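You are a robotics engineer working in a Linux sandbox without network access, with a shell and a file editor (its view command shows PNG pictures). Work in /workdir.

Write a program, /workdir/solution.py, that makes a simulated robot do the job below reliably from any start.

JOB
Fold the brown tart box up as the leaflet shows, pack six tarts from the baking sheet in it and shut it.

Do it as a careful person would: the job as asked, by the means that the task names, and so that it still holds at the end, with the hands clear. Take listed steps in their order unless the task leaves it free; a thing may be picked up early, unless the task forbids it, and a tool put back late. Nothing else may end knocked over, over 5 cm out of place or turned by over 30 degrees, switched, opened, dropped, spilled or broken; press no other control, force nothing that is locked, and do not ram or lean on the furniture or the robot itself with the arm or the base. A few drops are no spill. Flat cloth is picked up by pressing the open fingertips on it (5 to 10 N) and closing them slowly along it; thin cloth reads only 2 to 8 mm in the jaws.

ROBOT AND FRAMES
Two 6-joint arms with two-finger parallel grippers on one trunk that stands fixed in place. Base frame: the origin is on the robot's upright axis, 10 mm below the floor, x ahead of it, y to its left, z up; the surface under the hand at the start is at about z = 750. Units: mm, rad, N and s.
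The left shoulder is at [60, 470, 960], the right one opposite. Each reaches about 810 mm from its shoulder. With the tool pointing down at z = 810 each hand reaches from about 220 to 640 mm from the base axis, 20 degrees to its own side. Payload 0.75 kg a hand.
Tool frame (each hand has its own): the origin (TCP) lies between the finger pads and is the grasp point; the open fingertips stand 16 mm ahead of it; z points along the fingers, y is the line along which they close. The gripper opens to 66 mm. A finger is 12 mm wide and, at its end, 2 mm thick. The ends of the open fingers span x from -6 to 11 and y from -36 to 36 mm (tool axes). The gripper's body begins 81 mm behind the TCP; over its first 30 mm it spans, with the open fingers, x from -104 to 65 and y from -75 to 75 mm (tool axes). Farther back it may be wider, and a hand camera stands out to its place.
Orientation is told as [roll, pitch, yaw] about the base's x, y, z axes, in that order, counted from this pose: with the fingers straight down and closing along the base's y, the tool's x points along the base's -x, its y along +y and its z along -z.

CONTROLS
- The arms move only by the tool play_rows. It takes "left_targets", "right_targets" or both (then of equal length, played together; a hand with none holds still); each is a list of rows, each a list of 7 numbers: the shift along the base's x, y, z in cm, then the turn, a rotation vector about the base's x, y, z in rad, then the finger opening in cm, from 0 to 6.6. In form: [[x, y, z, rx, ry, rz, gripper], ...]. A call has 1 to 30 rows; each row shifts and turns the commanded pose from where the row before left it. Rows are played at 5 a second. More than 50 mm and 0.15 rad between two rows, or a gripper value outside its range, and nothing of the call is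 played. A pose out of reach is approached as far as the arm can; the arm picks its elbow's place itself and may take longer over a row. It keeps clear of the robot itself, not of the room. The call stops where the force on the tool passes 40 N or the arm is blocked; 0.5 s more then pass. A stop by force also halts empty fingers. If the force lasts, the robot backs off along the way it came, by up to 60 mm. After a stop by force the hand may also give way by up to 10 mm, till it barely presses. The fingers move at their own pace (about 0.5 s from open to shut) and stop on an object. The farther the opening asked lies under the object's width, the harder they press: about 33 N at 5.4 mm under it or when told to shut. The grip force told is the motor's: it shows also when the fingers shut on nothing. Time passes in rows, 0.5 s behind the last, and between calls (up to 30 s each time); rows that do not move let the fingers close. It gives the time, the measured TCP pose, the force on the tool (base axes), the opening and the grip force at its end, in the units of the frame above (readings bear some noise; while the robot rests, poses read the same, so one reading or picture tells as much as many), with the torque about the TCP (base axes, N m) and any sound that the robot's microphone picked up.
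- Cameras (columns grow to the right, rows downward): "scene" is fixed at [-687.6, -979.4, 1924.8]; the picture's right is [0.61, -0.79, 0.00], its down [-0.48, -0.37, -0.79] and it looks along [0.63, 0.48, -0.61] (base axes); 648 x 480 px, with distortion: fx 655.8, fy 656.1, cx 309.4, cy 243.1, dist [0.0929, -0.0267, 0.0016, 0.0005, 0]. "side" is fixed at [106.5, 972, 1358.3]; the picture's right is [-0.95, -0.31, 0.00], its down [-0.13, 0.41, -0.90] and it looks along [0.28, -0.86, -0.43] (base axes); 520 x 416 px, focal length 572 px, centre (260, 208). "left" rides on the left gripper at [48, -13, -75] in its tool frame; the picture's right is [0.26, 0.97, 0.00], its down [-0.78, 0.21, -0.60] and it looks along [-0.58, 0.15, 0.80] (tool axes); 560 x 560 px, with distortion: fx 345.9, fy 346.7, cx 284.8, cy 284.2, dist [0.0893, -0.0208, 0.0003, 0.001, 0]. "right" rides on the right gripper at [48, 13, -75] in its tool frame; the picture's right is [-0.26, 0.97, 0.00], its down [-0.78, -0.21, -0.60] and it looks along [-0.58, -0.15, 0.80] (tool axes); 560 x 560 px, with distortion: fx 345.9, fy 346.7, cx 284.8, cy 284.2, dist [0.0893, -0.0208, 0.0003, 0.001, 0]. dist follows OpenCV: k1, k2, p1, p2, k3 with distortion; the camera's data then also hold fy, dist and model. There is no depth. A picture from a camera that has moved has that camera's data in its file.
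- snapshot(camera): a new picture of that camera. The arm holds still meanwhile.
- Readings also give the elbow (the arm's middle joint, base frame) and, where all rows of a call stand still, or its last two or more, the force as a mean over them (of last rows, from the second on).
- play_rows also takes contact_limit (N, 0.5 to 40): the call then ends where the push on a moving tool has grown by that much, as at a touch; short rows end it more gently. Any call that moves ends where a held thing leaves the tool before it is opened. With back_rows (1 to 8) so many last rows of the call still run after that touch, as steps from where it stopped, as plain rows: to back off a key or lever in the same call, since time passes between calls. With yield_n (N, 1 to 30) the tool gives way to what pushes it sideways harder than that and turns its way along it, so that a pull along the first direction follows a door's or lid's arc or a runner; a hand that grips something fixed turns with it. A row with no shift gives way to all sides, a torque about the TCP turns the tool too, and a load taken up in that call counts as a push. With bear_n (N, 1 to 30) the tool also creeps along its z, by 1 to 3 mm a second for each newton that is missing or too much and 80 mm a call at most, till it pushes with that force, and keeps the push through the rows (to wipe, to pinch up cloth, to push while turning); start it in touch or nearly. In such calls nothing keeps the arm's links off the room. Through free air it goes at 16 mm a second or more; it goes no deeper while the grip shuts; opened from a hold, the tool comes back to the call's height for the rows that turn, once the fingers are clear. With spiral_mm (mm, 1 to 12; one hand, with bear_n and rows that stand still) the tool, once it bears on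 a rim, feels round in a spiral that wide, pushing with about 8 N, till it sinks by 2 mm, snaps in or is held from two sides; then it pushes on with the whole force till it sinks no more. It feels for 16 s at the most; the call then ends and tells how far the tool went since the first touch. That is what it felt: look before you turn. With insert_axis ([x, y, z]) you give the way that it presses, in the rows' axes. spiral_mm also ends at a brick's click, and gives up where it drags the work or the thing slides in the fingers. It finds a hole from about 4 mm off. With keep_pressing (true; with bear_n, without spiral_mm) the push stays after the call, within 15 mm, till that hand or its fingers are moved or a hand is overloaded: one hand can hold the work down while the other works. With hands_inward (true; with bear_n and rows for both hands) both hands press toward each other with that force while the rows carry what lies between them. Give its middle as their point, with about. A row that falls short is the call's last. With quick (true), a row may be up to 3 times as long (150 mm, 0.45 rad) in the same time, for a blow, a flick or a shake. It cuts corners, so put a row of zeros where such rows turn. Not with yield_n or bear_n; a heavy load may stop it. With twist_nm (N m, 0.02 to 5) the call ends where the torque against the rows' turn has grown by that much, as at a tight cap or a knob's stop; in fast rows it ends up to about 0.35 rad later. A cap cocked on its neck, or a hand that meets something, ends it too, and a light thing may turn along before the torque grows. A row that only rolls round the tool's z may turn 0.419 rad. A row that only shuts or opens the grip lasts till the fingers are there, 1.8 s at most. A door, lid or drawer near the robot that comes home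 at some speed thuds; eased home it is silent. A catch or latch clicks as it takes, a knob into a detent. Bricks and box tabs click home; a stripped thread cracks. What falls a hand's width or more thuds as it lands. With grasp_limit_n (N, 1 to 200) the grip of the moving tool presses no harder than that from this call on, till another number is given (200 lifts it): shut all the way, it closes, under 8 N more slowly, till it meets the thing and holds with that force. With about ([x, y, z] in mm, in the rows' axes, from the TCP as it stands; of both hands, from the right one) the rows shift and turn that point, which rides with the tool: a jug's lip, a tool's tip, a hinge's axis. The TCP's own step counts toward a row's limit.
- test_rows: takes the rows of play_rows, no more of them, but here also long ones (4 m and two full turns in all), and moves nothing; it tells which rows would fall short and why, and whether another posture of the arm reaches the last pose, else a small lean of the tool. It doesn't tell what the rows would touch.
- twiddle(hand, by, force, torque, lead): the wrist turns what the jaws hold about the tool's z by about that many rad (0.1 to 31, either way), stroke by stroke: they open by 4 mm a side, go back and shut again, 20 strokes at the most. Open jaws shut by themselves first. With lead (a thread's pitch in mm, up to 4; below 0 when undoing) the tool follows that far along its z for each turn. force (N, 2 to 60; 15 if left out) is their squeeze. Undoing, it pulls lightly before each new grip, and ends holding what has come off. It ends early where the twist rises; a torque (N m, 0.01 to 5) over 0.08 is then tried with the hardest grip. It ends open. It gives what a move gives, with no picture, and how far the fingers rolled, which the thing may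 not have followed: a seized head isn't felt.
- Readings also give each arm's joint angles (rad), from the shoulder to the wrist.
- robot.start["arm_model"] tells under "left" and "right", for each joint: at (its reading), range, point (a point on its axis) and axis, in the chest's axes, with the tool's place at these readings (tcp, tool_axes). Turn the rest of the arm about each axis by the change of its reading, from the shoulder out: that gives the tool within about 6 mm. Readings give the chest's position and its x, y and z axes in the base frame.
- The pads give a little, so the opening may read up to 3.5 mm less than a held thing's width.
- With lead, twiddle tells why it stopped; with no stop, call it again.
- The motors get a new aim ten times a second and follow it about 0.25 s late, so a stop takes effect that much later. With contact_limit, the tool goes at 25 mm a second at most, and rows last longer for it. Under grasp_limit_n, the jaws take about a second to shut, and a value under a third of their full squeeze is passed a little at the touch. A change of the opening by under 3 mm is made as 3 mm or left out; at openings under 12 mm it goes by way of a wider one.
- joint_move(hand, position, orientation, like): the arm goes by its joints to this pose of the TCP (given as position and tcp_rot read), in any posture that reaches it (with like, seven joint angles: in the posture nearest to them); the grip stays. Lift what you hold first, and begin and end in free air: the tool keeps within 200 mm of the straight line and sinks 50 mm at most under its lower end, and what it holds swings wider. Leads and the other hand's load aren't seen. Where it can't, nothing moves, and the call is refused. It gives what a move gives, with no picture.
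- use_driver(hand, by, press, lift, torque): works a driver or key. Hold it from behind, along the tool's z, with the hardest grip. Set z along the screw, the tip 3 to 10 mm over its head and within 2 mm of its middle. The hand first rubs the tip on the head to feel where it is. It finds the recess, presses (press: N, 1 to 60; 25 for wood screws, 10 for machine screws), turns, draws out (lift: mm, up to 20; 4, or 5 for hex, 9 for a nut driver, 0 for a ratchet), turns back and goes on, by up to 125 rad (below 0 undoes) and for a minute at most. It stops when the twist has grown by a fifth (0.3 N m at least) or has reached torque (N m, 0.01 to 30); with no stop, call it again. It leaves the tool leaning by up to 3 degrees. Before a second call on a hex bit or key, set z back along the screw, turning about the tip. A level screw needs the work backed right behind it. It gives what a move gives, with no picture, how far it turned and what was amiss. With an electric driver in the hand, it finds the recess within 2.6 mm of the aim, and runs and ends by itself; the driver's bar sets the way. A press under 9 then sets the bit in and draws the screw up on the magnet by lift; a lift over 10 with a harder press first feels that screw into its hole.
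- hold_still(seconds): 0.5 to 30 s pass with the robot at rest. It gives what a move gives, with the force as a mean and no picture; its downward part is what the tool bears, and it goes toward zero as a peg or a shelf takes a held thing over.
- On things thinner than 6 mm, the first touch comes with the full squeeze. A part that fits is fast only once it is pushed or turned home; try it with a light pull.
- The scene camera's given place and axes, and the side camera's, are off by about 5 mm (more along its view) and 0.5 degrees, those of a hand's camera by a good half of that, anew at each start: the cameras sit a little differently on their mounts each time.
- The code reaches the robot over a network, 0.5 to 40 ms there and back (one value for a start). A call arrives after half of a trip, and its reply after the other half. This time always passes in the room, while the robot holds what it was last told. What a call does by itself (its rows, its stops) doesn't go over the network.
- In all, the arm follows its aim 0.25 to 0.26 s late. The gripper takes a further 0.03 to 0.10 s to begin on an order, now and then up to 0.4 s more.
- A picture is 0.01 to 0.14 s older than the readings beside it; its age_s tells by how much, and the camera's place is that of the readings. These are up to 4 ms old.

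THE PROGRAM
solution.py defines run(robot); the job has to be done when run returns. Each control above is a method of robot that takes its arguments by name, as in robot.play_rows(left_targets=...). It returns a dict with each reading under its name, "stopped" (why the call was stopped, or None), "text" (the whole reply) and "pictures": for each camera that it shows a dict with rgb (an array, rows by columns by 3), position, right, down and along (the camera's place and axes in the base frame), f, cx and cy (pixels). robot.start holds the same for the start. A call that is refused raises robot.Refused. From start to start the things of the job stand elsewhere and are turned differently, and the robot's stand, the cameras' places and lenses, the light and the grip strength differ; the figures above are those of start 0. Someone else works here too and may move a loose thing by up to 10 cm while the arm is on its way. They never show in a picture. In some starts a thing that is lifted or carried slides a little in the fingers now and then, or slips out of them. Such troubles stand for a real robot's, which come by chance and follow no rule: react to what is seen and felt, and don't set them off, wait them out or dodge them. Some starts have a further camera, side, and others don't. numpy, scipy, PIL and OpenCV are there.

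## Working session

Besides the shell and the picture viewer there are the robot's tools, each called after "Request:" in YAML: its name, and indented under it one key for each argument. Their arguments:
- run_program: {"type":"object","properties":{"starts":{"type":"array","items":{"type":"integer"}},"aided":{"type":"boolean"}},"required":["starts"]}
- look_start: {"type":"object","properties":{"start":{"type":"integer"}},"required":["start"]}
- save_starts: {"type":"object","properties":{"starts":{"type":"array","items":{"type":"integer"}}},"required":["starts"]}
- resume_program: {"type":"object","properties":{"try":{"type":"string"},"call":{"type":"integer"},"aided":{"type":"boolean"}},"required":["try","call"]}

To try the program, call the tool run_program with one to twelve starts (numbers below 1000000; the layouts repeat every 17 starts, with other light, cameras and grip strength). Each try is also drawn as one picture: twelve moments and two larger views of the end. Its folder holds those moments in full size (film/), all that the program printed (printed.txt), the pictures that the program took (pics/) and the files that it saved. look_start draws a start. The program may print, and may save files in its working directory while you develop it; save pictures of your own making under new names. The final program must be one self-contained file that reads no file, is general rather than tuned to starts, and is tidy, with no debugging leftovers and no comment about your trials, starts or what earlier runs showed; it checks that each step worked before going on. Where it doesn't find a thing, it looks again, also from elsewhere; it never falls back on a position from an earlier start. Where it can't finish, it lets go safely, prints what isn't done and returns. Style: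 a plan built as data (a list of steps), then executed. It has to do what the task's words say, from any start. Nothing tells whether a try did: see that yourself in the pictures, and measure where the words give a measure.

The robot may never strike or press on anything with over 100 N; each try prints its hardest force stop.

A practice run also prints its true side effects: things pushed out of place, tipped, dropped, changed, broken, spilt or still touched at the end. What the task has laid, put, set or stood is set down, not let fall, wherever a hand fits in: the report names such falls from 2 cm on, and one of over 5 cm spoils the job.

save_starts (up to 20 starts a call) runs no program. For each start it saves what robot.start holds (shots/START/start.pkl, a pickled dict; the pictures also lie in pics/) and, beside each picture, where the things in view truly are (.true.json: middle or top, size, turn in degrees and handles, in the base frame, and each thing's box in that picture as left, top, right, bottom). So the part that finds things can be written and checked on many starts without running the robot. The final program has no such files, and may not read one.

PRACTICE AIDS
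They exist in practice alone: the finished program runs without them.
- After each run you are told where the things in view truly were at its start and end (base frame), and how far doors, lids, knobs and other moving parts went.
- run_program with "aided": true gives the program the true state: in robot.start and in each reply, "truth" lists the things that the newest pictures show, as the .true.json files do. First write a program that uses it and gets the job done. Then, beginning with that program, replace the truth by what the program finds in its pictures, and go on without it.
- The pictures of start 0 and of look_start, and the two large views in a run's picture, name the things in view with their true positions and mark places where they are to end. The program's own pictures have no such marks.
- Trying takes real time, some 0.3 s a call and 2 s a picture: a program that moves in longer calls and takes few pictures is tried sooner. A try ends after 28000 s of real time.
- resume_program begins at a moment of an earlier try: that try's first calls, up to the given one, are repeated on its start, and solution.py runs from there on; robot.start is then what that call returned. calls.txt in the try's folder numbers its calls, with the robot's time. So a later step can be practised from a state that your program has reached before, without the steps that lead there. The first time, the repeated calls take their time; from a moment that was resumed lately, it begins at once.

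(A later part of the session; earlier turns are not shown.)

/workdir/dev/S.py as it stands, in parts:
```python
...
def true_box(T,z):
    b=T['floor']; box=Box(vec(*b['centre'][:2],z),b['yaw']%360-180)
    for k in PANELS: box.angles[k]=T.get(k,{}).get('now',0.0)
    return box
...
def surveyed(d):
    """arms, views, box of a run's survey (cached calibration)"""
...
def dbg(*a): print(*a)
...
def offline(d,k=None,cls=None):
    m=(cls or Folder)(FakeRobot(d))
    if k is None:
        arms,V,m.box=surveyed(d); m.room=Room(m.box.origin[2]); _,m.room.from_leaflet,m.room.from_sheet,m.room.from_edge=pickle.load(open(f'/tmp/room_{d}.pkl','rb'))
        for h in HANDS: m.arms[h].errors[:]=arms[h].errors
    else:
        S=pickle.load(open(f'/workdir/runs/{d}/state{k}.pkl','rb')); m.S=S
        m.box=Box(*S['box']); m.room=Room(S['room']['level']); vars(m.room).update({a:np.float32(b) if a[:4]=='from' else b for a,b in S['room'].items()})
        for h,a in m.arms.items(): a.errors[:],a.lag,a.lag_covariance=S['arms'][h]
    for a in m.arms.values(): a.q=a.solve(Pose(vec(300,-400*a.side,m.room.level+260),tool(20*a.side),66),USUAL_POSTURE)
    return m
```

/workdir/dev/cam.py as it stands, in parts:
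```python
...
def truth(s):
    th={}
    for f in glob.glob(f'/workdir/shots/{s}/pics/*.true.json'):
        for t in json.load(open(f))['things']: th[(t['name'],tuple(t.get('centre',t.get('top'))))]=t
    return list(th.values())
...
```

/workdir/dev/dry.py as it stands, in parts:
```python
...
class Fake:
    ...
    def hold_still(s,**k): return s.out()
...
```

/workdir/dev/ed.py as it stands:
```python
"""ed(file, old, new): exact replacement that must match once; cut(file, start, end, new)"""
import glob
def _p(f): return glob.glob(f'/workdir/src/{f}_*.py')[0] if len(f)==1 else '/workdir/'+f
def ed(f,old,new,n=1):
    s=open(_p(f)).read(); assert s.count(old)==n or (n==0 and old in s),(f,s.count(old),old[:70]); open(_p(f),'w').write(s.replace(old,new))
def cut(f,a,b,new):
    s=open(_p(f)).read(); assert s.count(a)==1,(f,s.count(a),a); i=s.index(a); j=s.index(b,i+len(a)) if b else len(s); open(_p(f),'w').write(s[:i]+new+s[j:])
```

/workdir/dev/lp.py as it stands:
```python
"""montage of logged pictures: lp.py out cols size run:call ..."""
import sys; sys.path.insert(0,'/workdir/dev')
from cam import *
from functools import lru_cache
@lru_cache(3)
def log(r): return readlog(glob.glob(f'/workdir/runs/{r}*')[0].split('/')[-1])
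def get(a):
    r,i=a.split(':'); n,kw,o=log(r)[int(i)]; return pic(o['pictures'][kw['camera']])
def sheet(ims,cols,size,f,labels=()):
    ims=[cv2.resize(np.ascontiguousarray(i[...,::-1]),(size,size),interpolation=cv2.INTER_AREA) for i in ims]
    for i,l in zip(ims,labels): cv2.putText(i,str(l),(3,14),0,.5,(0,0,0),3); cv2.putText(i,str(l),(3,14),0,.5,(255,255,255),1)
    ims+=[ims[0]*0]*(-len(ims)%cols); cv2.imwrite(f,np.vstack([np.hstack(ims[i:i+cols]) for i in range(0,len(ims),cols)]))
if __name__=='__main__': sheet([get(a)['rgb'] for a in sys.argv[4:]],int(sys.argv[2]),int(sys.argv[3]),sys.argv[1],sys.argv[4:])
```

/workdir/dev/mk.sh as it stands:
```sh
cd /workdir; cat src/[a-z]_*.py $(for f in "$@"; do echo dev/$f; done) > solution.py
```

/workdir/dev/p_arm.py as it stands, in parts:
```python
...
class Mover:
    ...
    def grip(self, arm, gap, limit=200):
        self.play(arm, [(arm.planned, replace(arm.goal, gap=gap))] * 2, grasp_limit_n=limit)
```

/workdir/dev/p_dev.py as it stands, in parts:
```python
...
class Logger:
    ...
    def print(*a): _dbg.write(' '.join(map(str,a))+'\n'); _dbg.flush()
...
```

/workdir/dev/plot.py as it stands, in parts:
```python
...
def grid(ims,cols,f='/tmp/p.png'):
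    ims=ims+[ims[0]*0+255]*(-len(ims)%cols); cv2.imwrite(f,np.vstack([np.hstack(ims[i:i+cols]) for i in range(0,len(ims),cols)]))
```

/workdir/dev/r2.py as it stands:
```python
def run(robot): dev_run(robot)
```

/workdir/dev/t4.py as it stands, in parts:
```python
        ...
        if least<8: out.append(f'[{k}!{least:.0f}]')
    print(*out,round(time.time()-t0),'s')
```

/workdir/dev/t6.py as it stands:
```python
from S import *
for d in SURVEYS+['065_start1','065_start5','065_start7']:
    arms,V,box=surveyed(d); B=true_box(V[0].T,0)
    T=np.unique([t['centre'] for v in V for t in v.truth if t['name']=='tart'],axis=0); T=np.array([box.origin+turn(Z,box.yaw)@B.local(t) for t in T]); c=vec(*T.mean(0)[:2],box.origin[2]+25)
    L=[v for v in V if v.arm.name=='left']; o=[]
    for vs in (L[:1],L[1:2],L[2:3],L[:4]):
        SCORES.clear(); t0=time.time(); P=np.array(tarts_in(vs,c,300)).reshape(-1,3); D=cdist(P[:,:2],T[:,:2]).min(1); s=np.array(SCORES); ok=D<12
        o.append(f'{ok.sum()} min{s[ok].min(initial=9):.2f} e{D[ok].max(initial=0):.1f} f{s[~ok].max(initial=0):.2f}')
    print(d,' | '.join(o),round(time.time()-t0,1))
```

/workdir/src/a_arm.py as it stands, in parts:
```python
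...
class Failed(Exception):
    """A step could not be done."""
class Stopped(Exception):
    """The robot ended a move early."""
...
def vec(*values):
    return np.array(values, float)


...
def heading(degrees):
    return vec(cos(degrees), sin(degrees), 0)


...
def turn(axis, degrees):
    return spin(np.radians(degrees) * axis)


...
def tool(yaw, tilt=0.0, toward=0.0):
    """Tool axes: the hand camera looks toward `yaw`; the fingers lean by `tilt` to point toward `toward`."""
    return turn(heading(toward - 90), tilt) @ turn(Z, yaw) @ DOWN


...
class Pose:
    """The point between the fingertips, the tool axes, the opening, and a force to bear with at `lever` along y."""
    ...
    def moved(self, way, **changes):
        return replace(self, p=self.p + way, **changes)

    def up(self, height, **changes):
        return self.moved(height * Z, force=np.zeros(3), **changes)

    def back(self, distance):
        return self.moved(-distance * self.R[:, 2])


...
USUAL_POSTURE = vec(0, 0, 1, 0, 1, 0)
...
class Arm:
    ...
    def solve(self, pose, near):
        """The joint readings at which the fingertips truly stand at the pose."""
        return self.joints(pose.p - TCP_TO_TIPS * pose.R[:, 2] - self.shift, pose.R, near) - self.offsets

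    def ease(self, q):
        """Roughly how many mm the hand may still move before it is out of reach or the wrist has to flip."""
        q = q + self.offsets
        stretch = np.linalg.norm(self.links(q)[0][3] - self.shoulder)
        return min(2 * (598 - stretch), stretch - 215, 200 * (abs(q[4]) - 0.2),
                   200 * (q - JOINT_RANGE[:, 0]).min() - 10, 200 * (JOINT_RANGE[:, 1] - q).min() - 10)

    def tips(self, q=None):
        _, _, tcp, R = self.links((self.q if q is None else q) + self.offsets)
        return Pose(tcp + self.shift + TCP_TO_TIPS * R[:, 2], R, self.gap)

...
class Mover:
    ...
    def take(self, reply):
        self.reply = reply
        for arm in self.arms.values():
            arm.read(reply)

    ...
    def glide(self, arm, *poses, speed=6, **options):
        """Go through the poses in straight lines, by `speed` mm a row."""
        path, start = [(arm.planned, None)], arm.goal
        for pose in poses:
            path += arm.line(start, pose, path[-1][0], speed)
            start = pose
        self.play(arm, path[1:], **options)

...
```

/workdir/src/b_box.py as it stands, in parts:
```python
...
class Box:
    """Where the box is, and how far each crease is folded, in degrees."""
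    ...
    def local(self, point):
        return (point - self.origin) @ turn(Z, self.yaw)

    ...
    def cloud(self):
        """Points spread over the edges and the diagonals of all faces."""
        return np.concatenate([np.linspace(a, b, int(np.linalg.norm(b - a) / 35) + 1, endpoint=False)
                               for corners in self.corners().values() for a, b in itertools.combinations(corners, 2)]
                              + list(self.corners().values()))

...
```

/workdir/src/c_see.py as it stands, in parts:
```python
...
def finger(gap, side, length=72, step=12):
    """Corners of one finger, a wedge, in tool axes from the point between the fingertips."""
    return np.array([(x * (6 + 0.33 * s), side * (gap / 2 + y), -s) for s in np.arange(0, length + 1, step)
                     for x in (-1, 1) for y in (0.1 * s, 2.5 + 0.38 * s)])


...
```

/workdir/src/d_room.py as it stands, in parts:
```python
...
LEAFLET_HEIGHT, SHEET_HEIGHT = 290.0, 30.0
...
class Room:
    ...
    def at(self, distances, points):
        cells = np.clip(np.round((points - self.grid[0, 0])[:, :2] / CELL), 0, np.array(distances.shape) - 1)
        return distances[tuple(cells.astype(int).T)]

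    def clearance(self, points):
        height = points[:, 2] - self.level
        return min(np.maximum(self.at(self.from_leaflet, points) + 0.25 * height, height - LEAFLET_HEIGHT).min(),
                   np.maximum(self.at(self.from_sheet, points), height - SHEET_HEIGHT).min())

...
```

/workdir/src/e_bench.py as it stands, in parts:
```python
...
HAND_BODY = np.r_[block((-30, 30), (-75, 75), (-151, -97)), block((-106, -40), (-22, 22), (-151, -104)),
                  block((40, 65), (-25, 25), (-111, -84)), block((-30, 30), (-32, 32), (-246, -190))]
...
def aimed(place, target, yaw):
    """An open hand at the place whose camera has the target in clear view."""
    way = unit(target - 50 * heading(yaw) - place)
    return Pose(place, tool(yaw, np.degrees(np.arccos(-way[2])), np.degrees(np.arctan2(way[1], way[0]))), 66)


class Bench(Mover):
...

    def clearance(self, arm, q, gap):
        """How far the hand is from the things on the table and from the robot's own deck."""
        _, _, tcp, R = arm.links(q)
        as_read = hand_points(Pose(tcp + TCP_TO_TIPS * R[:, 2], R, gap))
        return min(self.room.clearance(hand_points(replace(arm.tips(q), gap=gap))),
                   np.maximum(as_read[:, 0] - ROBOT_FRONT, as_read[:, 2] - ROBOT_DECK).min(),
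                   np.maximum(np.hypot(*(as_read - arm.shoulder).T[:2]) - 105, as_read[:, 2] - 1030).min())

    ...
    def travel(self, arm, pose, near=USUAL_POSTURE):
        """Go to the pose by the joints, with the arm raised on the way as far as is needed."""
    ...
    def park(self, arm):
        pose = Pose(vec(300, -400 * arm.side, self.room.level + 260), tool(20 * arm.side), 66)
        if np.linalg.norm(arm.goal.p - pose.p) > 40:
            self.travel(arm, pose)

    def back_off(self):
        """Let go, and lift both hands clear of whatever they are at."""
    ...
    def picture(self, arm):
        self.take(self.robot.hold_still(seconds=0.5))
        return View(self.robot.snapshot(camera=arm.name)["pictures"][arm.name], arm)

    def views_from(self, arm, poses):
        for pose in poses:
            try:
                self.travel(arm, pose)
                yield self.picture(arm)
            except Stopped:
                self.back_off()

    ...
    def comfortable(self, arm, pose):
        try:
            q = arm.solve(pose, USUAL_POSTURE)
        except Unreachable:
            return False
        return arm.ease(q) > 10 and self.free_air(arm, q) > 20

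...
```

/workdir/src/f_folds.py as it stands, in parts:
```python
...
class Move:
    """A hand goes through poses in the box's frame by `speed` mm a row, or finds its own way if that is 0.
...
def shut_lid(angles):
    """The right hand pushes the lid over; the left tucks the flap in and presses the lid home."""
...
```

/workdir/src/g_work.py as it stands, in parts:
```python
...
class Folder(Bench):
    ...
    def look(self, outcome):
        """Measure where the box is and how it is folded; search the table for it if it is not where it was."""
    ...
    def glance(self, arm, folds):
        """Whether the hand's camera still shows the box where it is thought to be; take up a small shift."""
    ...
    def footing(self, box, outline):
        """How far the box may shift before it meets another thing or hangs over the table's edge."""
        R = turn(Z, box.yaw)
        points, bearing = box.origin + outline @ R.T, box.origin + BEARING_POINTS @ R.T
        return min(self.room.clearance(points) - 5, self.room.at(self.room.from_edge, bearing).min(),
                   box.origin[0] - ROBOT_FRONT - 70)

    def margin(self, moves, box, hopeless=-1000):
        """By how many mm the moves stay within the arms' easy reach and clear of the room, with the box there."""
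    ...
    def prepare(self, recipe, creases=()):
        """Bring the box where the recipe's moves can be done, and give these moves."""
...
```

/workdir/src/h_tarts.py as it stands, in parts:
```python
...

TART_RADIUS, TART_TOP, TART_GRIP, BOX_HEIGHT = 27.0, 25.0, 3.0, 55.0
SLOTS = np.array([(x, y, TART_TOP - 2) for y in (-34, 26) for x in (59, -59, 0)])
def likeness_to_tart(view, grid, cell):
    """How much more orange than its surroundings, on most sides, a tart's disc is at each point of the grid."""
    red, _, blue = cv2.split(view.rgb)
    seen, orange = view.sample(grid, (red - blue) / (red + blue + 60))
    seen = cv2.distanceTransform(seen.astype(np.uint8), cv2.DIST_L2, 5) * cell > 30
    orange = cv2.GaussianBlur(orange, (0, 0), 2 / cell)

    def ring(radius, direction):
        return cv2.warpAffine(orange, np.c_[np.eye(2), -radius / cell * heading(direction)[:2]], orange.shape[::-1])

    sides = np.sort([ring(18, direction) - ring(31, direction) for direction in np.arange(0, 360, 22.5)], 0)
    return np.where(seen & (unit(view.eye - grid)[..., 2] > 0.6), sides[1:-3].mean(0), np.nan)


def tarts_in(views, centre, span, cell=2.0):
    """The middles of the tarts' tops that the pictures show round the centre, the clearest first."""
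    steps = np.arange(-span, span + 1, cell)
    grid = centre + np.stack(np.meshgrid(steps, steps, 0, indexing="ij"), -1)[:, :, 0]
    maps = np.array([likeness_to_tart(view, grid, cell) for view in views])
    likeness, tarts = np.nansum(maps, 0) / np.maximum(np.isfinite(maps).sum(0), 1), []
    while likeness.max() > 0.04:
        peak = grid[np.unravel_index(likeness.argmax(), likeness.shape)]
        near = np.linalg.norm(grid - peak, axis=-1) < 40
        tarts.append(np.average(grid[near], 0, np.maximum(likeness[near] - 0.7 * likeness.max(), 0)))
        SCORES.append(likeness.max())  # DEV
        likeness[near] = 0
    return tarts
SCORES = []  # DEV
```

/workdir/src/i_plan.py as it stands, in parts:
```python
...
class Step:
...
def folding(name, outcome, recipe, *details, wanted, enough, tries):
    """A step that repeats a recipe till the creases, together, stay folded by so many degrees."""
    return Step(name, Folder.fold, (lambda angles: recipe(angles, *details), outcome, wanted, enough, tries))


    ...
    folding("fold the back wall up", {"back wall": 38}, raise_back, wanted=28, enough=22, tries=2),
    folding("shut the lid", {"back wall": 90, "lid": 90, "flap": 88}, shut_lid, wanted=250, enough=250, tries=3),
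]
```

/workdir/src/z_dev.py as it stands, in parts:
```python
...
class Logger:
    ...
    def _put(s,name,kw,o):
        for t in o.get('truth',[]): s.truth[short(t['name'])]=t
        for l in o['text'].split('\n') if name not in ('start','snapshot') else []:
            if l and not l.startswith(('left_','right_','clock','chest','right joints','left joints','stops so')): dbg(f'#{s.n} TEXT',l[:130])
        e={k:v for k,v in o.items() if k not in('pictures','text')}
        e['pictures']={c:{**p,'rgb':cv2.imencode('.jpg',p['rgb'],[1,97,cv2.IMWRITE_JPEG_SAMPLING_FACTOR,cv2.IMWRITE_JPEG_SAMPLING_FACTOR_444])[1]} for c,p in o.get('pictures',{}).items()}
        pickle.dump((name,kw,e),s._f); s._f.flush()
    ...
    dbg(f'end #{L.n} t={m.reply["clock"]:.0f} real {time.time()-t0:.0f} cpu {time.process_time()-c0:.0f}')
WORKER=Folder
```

View /tmp/m.jpg

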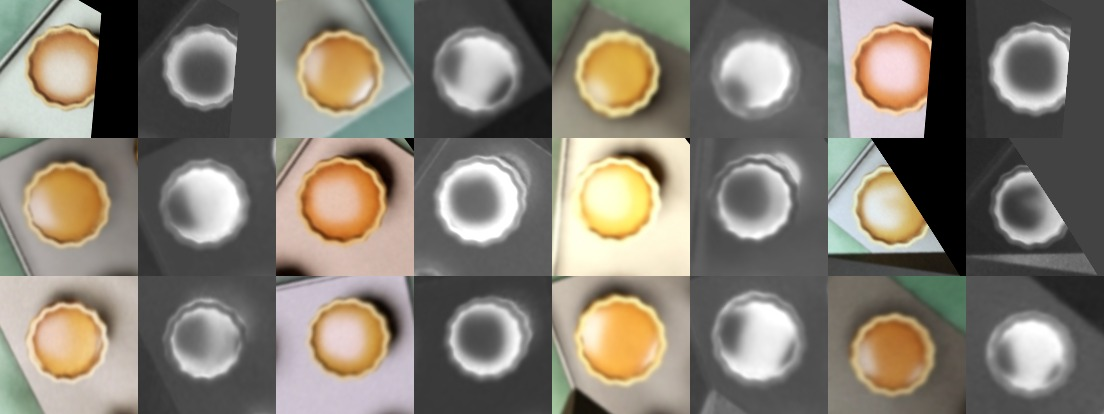

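```bash
cd /workdir/dev && python3 - <<'E'
from ed import *
ed('h','''    sides = np.sort([ring(18, direction) - ring(31, direction) for direction in np.arange(0, 360, 22.5)], 0)''',
'''    sides = np.sort([np.maximum(ring(18.5, direction), ring(21.5, direction)) - np.minimum(ring(27, direction), ring(31, direction))
                     for direction in np.arange(0, 360, 22.5)], 0)''')
ed('h','sides[1:-3]','sides[1:8]')
ed('h','(0, 0), 2 / cell)','(0, 0), 1.2 / cell)')
ed('dev/t6.py','box.origin+turn(Z,box.yaw)@B.local(t)','box.origin+t-B.origin')
ed('dev/t6.py',"f{s[~ok].max(initial=0):.2f}","s{np.std((P[ok]-T[cdist(P[ok,:2],T[:,:2]).argmin(1)])[:,:2],0).max() if ok.sum() else 0:.1f} f{s[~ok].max(initial=0):.2f}")
E
python3 t6.py
```

```text
057_start6 5 min0.17 e6.1 s1.7 f0.09 | 2 min0.19 e3.3 s0.6 f0.09 | 5 min0.18 e6.4 s1.5 f0.00 | 6 min0.16 e3.2 s1.2 f0.09 0.2
058_start2 4 min0.15 e2.8 s0.9 f0.09 | 0 min9.00 e0.0 s0.0 f0.05 | 5 min0.20 e6.2 s1.1 f0.06 | 5 min0.17 e5.0 s1.3 f0.06 0.2
058_start4 4 min0.18 e4.9 s2.5 f0.00 | 2 min0.17 e6.4 s1.4 f0.00 | 4 min0.15 e9.3 s2.3 f0.00 | 6 min0.14 e6.1 s1.5 f0.00 0.1
058_start8 6 min0.14 e9.1 s1.6 f0.06 | 0 min9.00 e0.0 s0.0 f0.04 | 5 min0.10 e5.4 s2.7 f0.04 | 6 min0.12 e9.1 s4.3 f0.05 0.2
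058_start9 5 min0.21 e3.8 s0.9 f0.13 | 0 min9.00 e0.0 s0.0 f0.09 | 5 min0.22 e5.1 s1.6 f0.00 | 6 min0.21 e2.3 s1.3 f0.05 0.2
058_start10 4 min0.25 e2.2 s1.3 f0.07 | 4 min0.22 e3.6 s0.8 f0.05 | 2 min0.23 e4.9 s0.2 f0.08 | 6 min0.21 e3.7 s1.0 f0.05 0.2
058_start13 6 min0.12 e8.2 s2.3 f0.05 | 2 min0.12 e9.2 s1.1 f0.05 | 2 min0.12 e11.1 s1.8 f0.11 | 6 min0.09 e4.8 s1.4 f0.05 0.2
058_start15 4 min0.20 e3.9 s1.3 f0.00 | 4 min0.16 e6.1 s1.6 f0.00 | 3 min0.15 e10.1 s2.4 f0.08 | 6 min0.16 e3.3 s0.8 f0.08 0.2
058_start16 6 min0.11 e4.5 s1.2 f0.09 | 0 min9.00 e0.0 s0.0 f0.06 | 5 min0.16 e5.8 s1.1 f0.00 | 6 min0.11 e4.1 s1.4 f0.04 0.2
065_start1 4 min0.22 e7.8 s1.1 f0.04 | 2 min0.28 e5.7 s0.9 f0.06 | 6 min0.19 e6.0 s1.1 f0.00 | 6 min0.19 e3.8 s0.7 f0.06 0.2
065_start5 4 min0.17 e11.1 s2.4 f0.05 | 3 min0.22 e6.4 s0.7 f0.06 | 4 min0.19 e8.4 s0.6 f0.00 | 6 min0.14 e4.3 s1.0 f0.06 0.2
065_start7 6 min0.11 e8.0 s3.7 f0.11 | 2 min0.15 e5.3 s1.2 f0.06 | 5 min0.19 e10.7 s2.2 f0.00 | 6 min0.13 e6.7 s2.6 f0.11 0.2
```

```bash
cd /workdir/dev && python3 - <<'E'
from ed import *
ed('h','likeness.max() > 0.04','likeness.max() > 0.06')
open('/workdir/src/h_tarts.py','a').write('''

def tart_grip(top, yaw, tilt, gap):
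    R = tool(yaw, tilt, yaw)
    return Pose(top + 12 * R[:, 2], R, gap)


def within_walls(points):
    """How far points in the box's frame lie inside its walls."""
    return np.minimum(105 - np.abs(points[..., 0]), 75 - np.abs(points[..., 1] + 1.5))


def packing_and_shutting(angles):
    """The moves that decide where the box has to stand while it is packed."""
    grips = [tart_grip(slot, -70, 24 if slot[1] < 0 else 8, 60) for slot in SLOTS]
    return [Move("left", [pose]) for grip in grips for pose in (grip, grip.up(CARRYING_HEIGHT))] + shut_lid(angles)


class Packer(Folder):
    """Finds the tarts and sets them in the box with the left hand."""

    def view_of(self, target, side):
        """A picture of the spot from a little to one side, or None if the left hand cannot get there."""
        way = target - self.left.shoulder
        yaw = np.degrees(np.arctan2(way[1], way[0])) + 15 * side
        poses = [aimed(target + 190 * Z - short * heading(yaw) + 40 * side * heading(yaw - 90), target, yaw)
                 for short in range(50, 300, 30)]
        return next(self.views_from(self.left, [pose for pose in poses if self.comfortable(self.left, pose)][:2]), None)

    def find_tarts(self):
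        """Look at the sheet and into the box, and from more places till all six tarts are seen."""
        sheet = self.room.grid[self.room.from_sheet < 0].mean(0)
        between = (sheet + self.box.origin) / 2
        views, tarts = [], []
        self.park(self.right)
        for targets, side in (((sheet, self.box.origin), 0), ((self.box.origin, between, sheet), 1),
                              ([sheet + 130 * heading(way) for way in (90, 0, 180)] + [self.box.origin], -1)):
            views += filter(None, [self.view_of(target, side) for target in targets])
            tarts = [tart for tart in tarts_in(views, between + TART_TOP * Z, 420)
                     if min(self.room.at(chart, tart[None]) for chart in (self.room.from_edge, self.room.from_leaflet)) > 15]
            self.report_tarts(tarts)  # DEV
            if len(tarts) >= len(SLOTS):
                break
        return np.reshape(tarts[:len(SLOTS)], (-1, 3))

    def fit_of(self, grip, others):
        """How much room, up to 10 mm, the left hand has in this grip on a tart."""
        try:
            postures = [self.left.solve(pose, USUAL_POSTURE) for pose in (grip, grip.up(CARRYING_HEIGHT))]
        except Unreachable:
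            return -1000
        points = grip.p + np.r_[HAND_BODY, finger(grip.gap, 1, step=4), finger(grip.gap, -1, step=4)] @ grip.R.T
        local = self.box.local(points)
        walls = within_walls(local) if within_walls(self.box.local(grip.p)) > 0 else -10 - within_walls(local)
        beside = cdist(points[:, :2], others[:, :2]).min(1, initial=1000) - TART_RADIUS
        return min(10, *[self.left.ease(q) / 2 for q in postures], self.clearance(self.left, postures[0], grip.gap),
                   np.maximum(walls, local[:, 2] - BOX_HEIGHT).min() + 5, np.maximum(beside, local[:, 2] - TART_TOP).min())

    def grips(self, tart, slot, others):
        """The hand's yaw at the tart and at the slot, and the tilt that it keeps on the way."""
        options = []
        for tilt in range(-6, 37, 3):
            fits, yaws = zip(*[max((self.fit_of(tart_grip(top, yaw, tilt, gap), others) - abs(yaw + 50) / 100, yaw)
                                   for yaw in range(-140, 41, 10)) for top, gap in ((tart, 66), (slot, 61))])
            options.append((min(fits) - abs(tilt) / 10, *yaws, tilt))
        fit, *angles = max(options)
        dbg('  grips', tart[:2].round(), round(fit), angles)  # DEV
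        if fit < -8:
            raise Unreachable
        return angles

    def lower(self, pose, move):
        """Bring the hand down to the pose, making up for what it is off on the way."""
        move(pose.up(26), 7)
        move(pose.moved(np.clip(self.left.goal.p - self.left.tips().p, -6, 6)), 4)

    def carry(self, pose, speed):
        """Move the tart in the jaws; a stop ends that only if the tart is gone or the stop comes again."""
        for _ in range(3):
            with contextlib.suppress(Stopped):
                self.left.goal = replace(self.left.goal, gap=0)
                self.glide(self.left, replace(pose, gap=0), speed=speed, holding=True, grasp_limit_n=TART_GRIP)
                if self.left.gap > TART_RADIUS:
                    return
            if self.left.gap < TART_RADIUS:
                break
        raise Stopped("the tart cannot be carried on")

    def transfer(self, tart, slot, others):
        """Take a tart, after a look from close by, and set it down at the slot."""
        arm, (first_yaw, last_yaw, tilt) = self.left, self.grips(tart, slot, others)
        self.travel(arm, tart_grip(tart, first_yaw, tilt, 66).back(75))
        seen = [each for each in tarts_in([self.picture(arm)], tart, 70, 1) if np.linalg.norm(each - tart) < 20]
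        if not seen:
            raise Stopped("the tart is not where it was")
        tart = seen[0]
        self.lower(tart_grip(tart, first_yaw, tilt, 66), lambda pose, speed: self.glide(arm, pose, speed=speed))
        held = (tart - arm.tips().p) @ arm.goal.R * (1, 0, 1)
        self.carry(arm.goal, 40)
        self.take(self.robot.hold_still(seconds=1))
        dbg('  held', tart[:2].round(), held.round(), 'gap', arm.gap, arm.grip, f'{SCORES[-1]:.2f}')  # DEV
        self.empty, way = False, []
        for top, yaw in zip(np.linspace(tart, slot, 40), np.linspace(first_yaw, last_yaw, 40)):
            R = tool(yaw, tilt, yaw)
            way.append(Pose(top - R @ held, R, 0))
        outside = [pose for pose in way if within_walls(self.box.local(pose.p)) < -50][-1:]
        for pose in (way[0].up(32), *[pose.up(height) for pose in outside for height in (32, CARRYING_HEIGHT)]):
            self.carry(pose, 12)
        if not outside:
            self.carry(way[0].up(CARRYING_HEIGHT), 12)
        self.carry(way[-1].up(CARRYING_HEIGHT), 12)
        self.lower(way[-1], self.carry)
        dbg('  set', self.box.local(arm.tips().p + arm.tips().R @ held).round(), 'gap', arm.gap, arm.grip)  # DEV
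        free = replace(arm.goal, gap=min(arm.gap + 10, 66))
        self.glide(arm, free, free, speed=40)
        self.glide(arm, free.up(20), free.up(CARRYING_HEIGHT), speed=6)

    def pack(self):
        """Set tarts in the slots, the farthest first, till a look shows all six in the box."""
        self.prepare(packing_and_shutting)
        tried = np.empty((0, 3))
        for _ in range(16):
            tarts = self.find_tarts()
            if not self.glance(self.left, {}):
                self.look({})
                self.prepare(packing_and_shutting)
                continue
            slots = self.box.origin + SLOTS @ turn(Z, self.box.yaw).T
            inside, attempts = within_walls(self.box.local(tarts)) > 15, (cdist(tarts, tried) < 15).sum(1)
            astray = (cdist(tarts, slots).min(1) > 14) & (attempts < 2)
            waiting = sorted(np.flatnonzero(astray | ~inside),
                             key=lambda k: (attempts[k], ~inside[k], -np.linalg.norm(tarts[k] - self.left.shoulder)))
            if not waiting and len(tarts) == len(SLOTS):
                return
            for k in waiting[:1]:
                others = np.delete(tarts, k, 0)
                space = cdist(slots, others).min(1, initial=2 * TART_RADIUS - 3)
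                tried = np.r_[tried, tarts[k:k + 1]]
                try:
                    if space.max() > 2 * TART_RADIUS - 12:
                        self.transfer(tarts[k], slots[space.argmax()], others)
                except (Stopped, Unreachable) as why:
                    dbg('  !! tart:', repr(why))  # DEV
                    self.back_off()
        raise Failed("not all six tarts are seen in the box")
''')
ed('h','TART_GRIP, BOX_HEIGHT = 27.0, 25.0, 3.0, 55.0','TART_GRIP, BOX_HEIGHT, CARRYING_HEIGHT = 27.0, 25.0, 3.0, 55.0, 64.0')
ed('i','''    folding("shut the lid"''','''    Step("pack six tarts", Packer.pack),
    folding("shut the lid"''')
ed('z','WORKER=Folder','''def _rt(s,tarts):
    o=''
    if s.robot.tarts:
        B=true_box(s.robot.truth,s.robot.truth['floor']['foot_top_z'][0])
        o=' '.join('(%.0f,%.0f,%.0f%s)'%(*B.local(np.array(t['centre'])),f",T{t['tilt']}" if t['tilt'] else '') for t in s.robot.tarts if within_walls(B.local(np.array(t['centre'])))>0 or t['tilt'])
    dbg(f'#{s.robot.n} tarts',len(tarts),'in',*[s.box.local(t)[:2].round() for t in tarts if within_walls(s.box.local(t))>0],'|',*[f'{x*100:.0f}' for x in SCORES],'| true',o)
Packer.report_tarts=_rt
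WORKER=Packer''')
ed('z',"        for t in o.get('truth',[]): s.truth[short(t['name'])]=t\n","        for t in o.get('truth',[]): s.truth[short(t['name'])]=t\n        s.tarts=[t for t in o.get('truth',[]) if t['name']=='tart']\n")
ed('h','    while likeness.max() > 0.06:','    SCORES.clear()  # DEV\n    while likeness.max() > 0.06:')
ed('dev/t4.py','''    print(*out,''','''    m.prepare(packing_and_shutting); out.append(f'pack {m.margin(packing_and_shutting(m.box.angles),m.box):.0f}')
    S.dbg=lambda *a:out.append(f'{a[2]}{a[3]}'.replace(' ','')) if 'grips' in a[0] else None
    V=surveyed(d)[1]; T=np.unique([t['centre'] for v in V for t in v.truth if t['name']=='tart'],axis=0); T[:,2]=m.room.level+25; T=T[np.argsort(-np.linalg.norm(T-m.left.shoulder,axis=1))]
    for i,s in enumerate(m.box.origin+SLOTS@turn(Z,m.box.yaw).T):
        try: m.grips(T[i],s,np.delete(T,i,0))
        except Unreachable: out.append('UNR')
        T[i]=s
    print(out[0],*out[-9:],''')
ed('dev/S.py','(cls or Folder)','(cls or Packer)')
E
timeout 550 python3 t4.py 2>&1 | tail -22 | cut -c1-260
```

```text
start6 UNR -19[-50,-60,12] UNR -15[10,-60,6] UNR -16[-80,-100,21] UNR -17[-50,-50,0] UNR 13 s
start2 UNR -19[-50,-50,12] UNR -18[-50,-50,3] UNR -17[-90,-100,21] UNR -16[-20,0,30] UNR 12 s
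start4 UNR -19[-50,-40,12] UNR -12[30,-50,3] UNR -17[-50,-40,0] UNR -17[-60,-50,15] UNR 11 s
Traceback (most recent call last):
  File "/workdir/dev/t4.py", line 19, in <module>
    m.prepare(packing_and_shutting); out.append(f'pack {m.margin(packing_and_shutting(m.box.angles),m.box):.0f}')
    ~~~~~~~~~^^^^^^^^^^^^^^^^^^^^^^
  File "/workdir/src/g_work.py", line 130, in prepare
    raise Failed("there is no room for the hands")
S.Failed: there is no room for the hands
```

```bash
cd /workdir/dev && python3 - <<'E'
from ed import *
ed('d','def clearance(self, points):','def clearance(self, points, over_sheet=SHEET_HEIGHT):')
ed('d','height - SHEET_HEIGHT)','height - over_sheet)')
ed('e','def clearance(self, arm, q, gap):','def clearance(self, arm, q, gap, over_sheet=SHEET_HEIGHT):')
ed('e','replace(arm.tips(q), gap=gap))),','replace(arm.tips(q), gap=gap)), over_sheet),')
ed('h','postures[0], grip.gap),','postures[0], grip.gap, 0),')
ed('dev/t4.py','''    m.prepare(packing_and_shutting); out''','''    with contextlib.suppress(Failed): m.prepare(packing_and_shutting)
    if d.endswith('8'):
        M=packing_and_shutting(m.box.angles)
        for x,y,w in ((300,-100,0),(320,-100,0),(340,-110,0),(300,-100,-15),(320,-110,-10),(320,-110,10)):
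            b=Box(vec(x,y,m.room.level),w); print(x,y,w,round(m.footing(b,Box(np.zeros(3),0,m.box.angles).cloud())),[round(m.margin([k],b)) for k in M[:12]],round(m.margin(M[12:],b)))
    out''')
E
timeout 550 python3 t4.py 2>&1 | tail -22 | cut -c1-260
```

```text
start6 18:(360,-120,0) 21:(340,-72,0) pack 9 7[-10,-50,30] 6[-70,-130,33] 2[-50,-40,18] 3[-90,-60,9] 3[-80,-50,-6] 2[-50,-50,0] 13 s
start2 20:(328,-132,0) 21:(328,-72,0) pack 6 6[-60,-50,33] 4[-80,-130,30] 2[-60,-40,15] 3[-30,-60,9] 3[-20,-50,-6] 2[-50,-50,0] 13 s
start4 18:(348,-132,0) 21:(348,-60,4) pack 19 7[-80,-40,27] 6[0,-130,30] 2[-50,-30,21] 2[-70,-60,12] 4[-60,-40,0] 4[-50,-40,0] 11 s
300 -100 0 -30 [-1, 7, -22, 15, 25, 25, 3, 2, -9, 19, 25, 25] 8
320 -100 0 -10 [-1000, -11, -5, 19, 20, 25, -1000, -1000, 3, 25, 25, 25] 25
340 -110 0 10 [-1000, -1000, 11, 25, -2, 6, -1000, -1000, 21, 25, 3, 2] 25
300 -100 -15 -36 [-1000, -1000, -20, 13, 25, 25, -1000, -1000, -3, 25, 25, 25] -28
320 -110 -10 -10 [-1000, -1000, -3, 18, 10, 24, -1000, -1000, 12, 25, 11, 13] 2
320 -110 10 -20 [-1000, -13, -3, 19, 6, 18, -1000, -12, -2, 25, 17, 23] -5
start8 21:(352,-120,-4) pack -1000 -1000[-50,-50,0] UNR 1[-90,-110,36] -2[-20,-40,36] -2[-50,-80,27] 2[-50,-100,6] -2[-50,-50,12] 19 s
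start9 18:(368,-108,0) 21:(340,-78,6) pack 5 7[-70,-50,30] 6[-70,-120,30] 1[-70,-20,33] 3[-50,-50,9] 4[-30,-40,-3] 2[-50,-130,3] 12 s
start10 20:(372,-78,0) 21:(368,-30,0) pack 25 8[-50,-50,24] 7[-80,-130,24] 2[-50,-40,15] 3[-50,-60,9] 3[-50,-50,-6] 2[-50,-50,0] 11 s
start13 20:(360,-60,0) 21:(360,-30,0) pack 25 8[-60,-50,24] 7[-60,-130,24] 2[-50,-40,15] 3[-50,-60,9] 3[-50,-50,-6] 2[-50,-50,0] 9 s
start15 20:(360,-60,0) 21:(372,-12,0) pack 25 7[-80,-50,24] 7[0,-130,24] 2[-50,-40,15] 3[-80,-60,9] 3[-80,-50,-6] 2[-50,-50,0] 10 s
start16 18:(368,-120,0) 21:(328,-90,10) pack -0 7[-60,-40,33] 6[-60,-110,36] 0[-70,-30,24] 3[-60,-50,9] 3[-60,-80,0] 2[-50,-30,3] 12 s
```

```bash
cd /workdir/dev && python3 - <<'E'
from ed import *
cut('h','def packing_and_shutting','class Packer','''def packing_and_shutting(angles, tilt):
    """The moves that decide where the box has to stand, if the hand may lean so far to reach its back row."""
    grips = [tart_grip(slot, -60 if slot[0] >= 0 else -85, tilt if slot[1] < 0 else tilt - 16, 60) for slot in SLOTS]
    return [Move("left", [pose]) for grip in grips for pose in (grip, grip.up(CARRYING_HEIGHT))] + shut_lid(angles)


''')
ed('h','top + 12 * R[:, 2]','top + (11 - abs(tilt) / 15) * R[:, 2]')
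ed('h','up to 10 mm','up to 5 mm'); ed('h','return min(10, *[self.left.ease(q) / 2','return min(5, *[self.left.ease(q) / 4')
ed('h','range(-6, 37, 3)','range(-6, 43, 3)')
ed('h','self.prepare(packing_and_shutting)','self.bring_near()',2)
ed('h','    def view_of(self','''    def bring_near(self):
        """Put the box as near to the left hand as there is room for."""
        for tilt in (22, 28, 34, 40):
            with contextlib.suppress(Failed):
                return self.prepare(lambda angles: packing_and_shutting(angles, tilt))
        raise Failed("the left hand cannot reach into the box")

    def view_of(self''')
cut('dev/t4.py','    with contextlib.suppress(Failed): m.prepare(packing','    S.dbg=lambda *a:out','''    out.append(f'pack {m.margin(m.bring_near(),m.box):.0f}')
''')
E
timeout 550 python3 t4.py 058_start2 058_start8 058_start16 058_start13 2>&1 | tail -22 | cut -c1-260; cd ..; sh dev/mk.sh r2.py
```

```text
start2 20:(328,-132,0) 21:(320,-72,0) pack 11 2[-50,-50,30] 2[-50,-120,21] 2[-50,-30,27] 3[-40,-50,6] 4[-50,-50,-6] 3[-50,-40,0] 13 s
start8 21:(352,-120,-4) 21:(340,-102,-6) pack 6 0[-80,-60,42] 2[-50,-110,27] 1[-50,-40,30] 1[-50,-80,21] 4[-50,-50,0] 1[-50,-50,9] 31 s
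start16 21:(328,-90,10) 21:(320,-78,6) pack 3 3[-50,-60,24] 3[-50,-110,18] 2[-70,-30,24] 3[-50,-50,6] 4[-50,-40,-3] 3[-50,-40,0] 13 s
start13 20:(360,-60,0) 21:(360,-30,0) pack 25 3[-50,-50,21] 3[-50,-130,9] 3[-50,-40,15] 3[-50,-50,6] 4[-50,-50,-6] 3[-50,-40,0] 9 s
```

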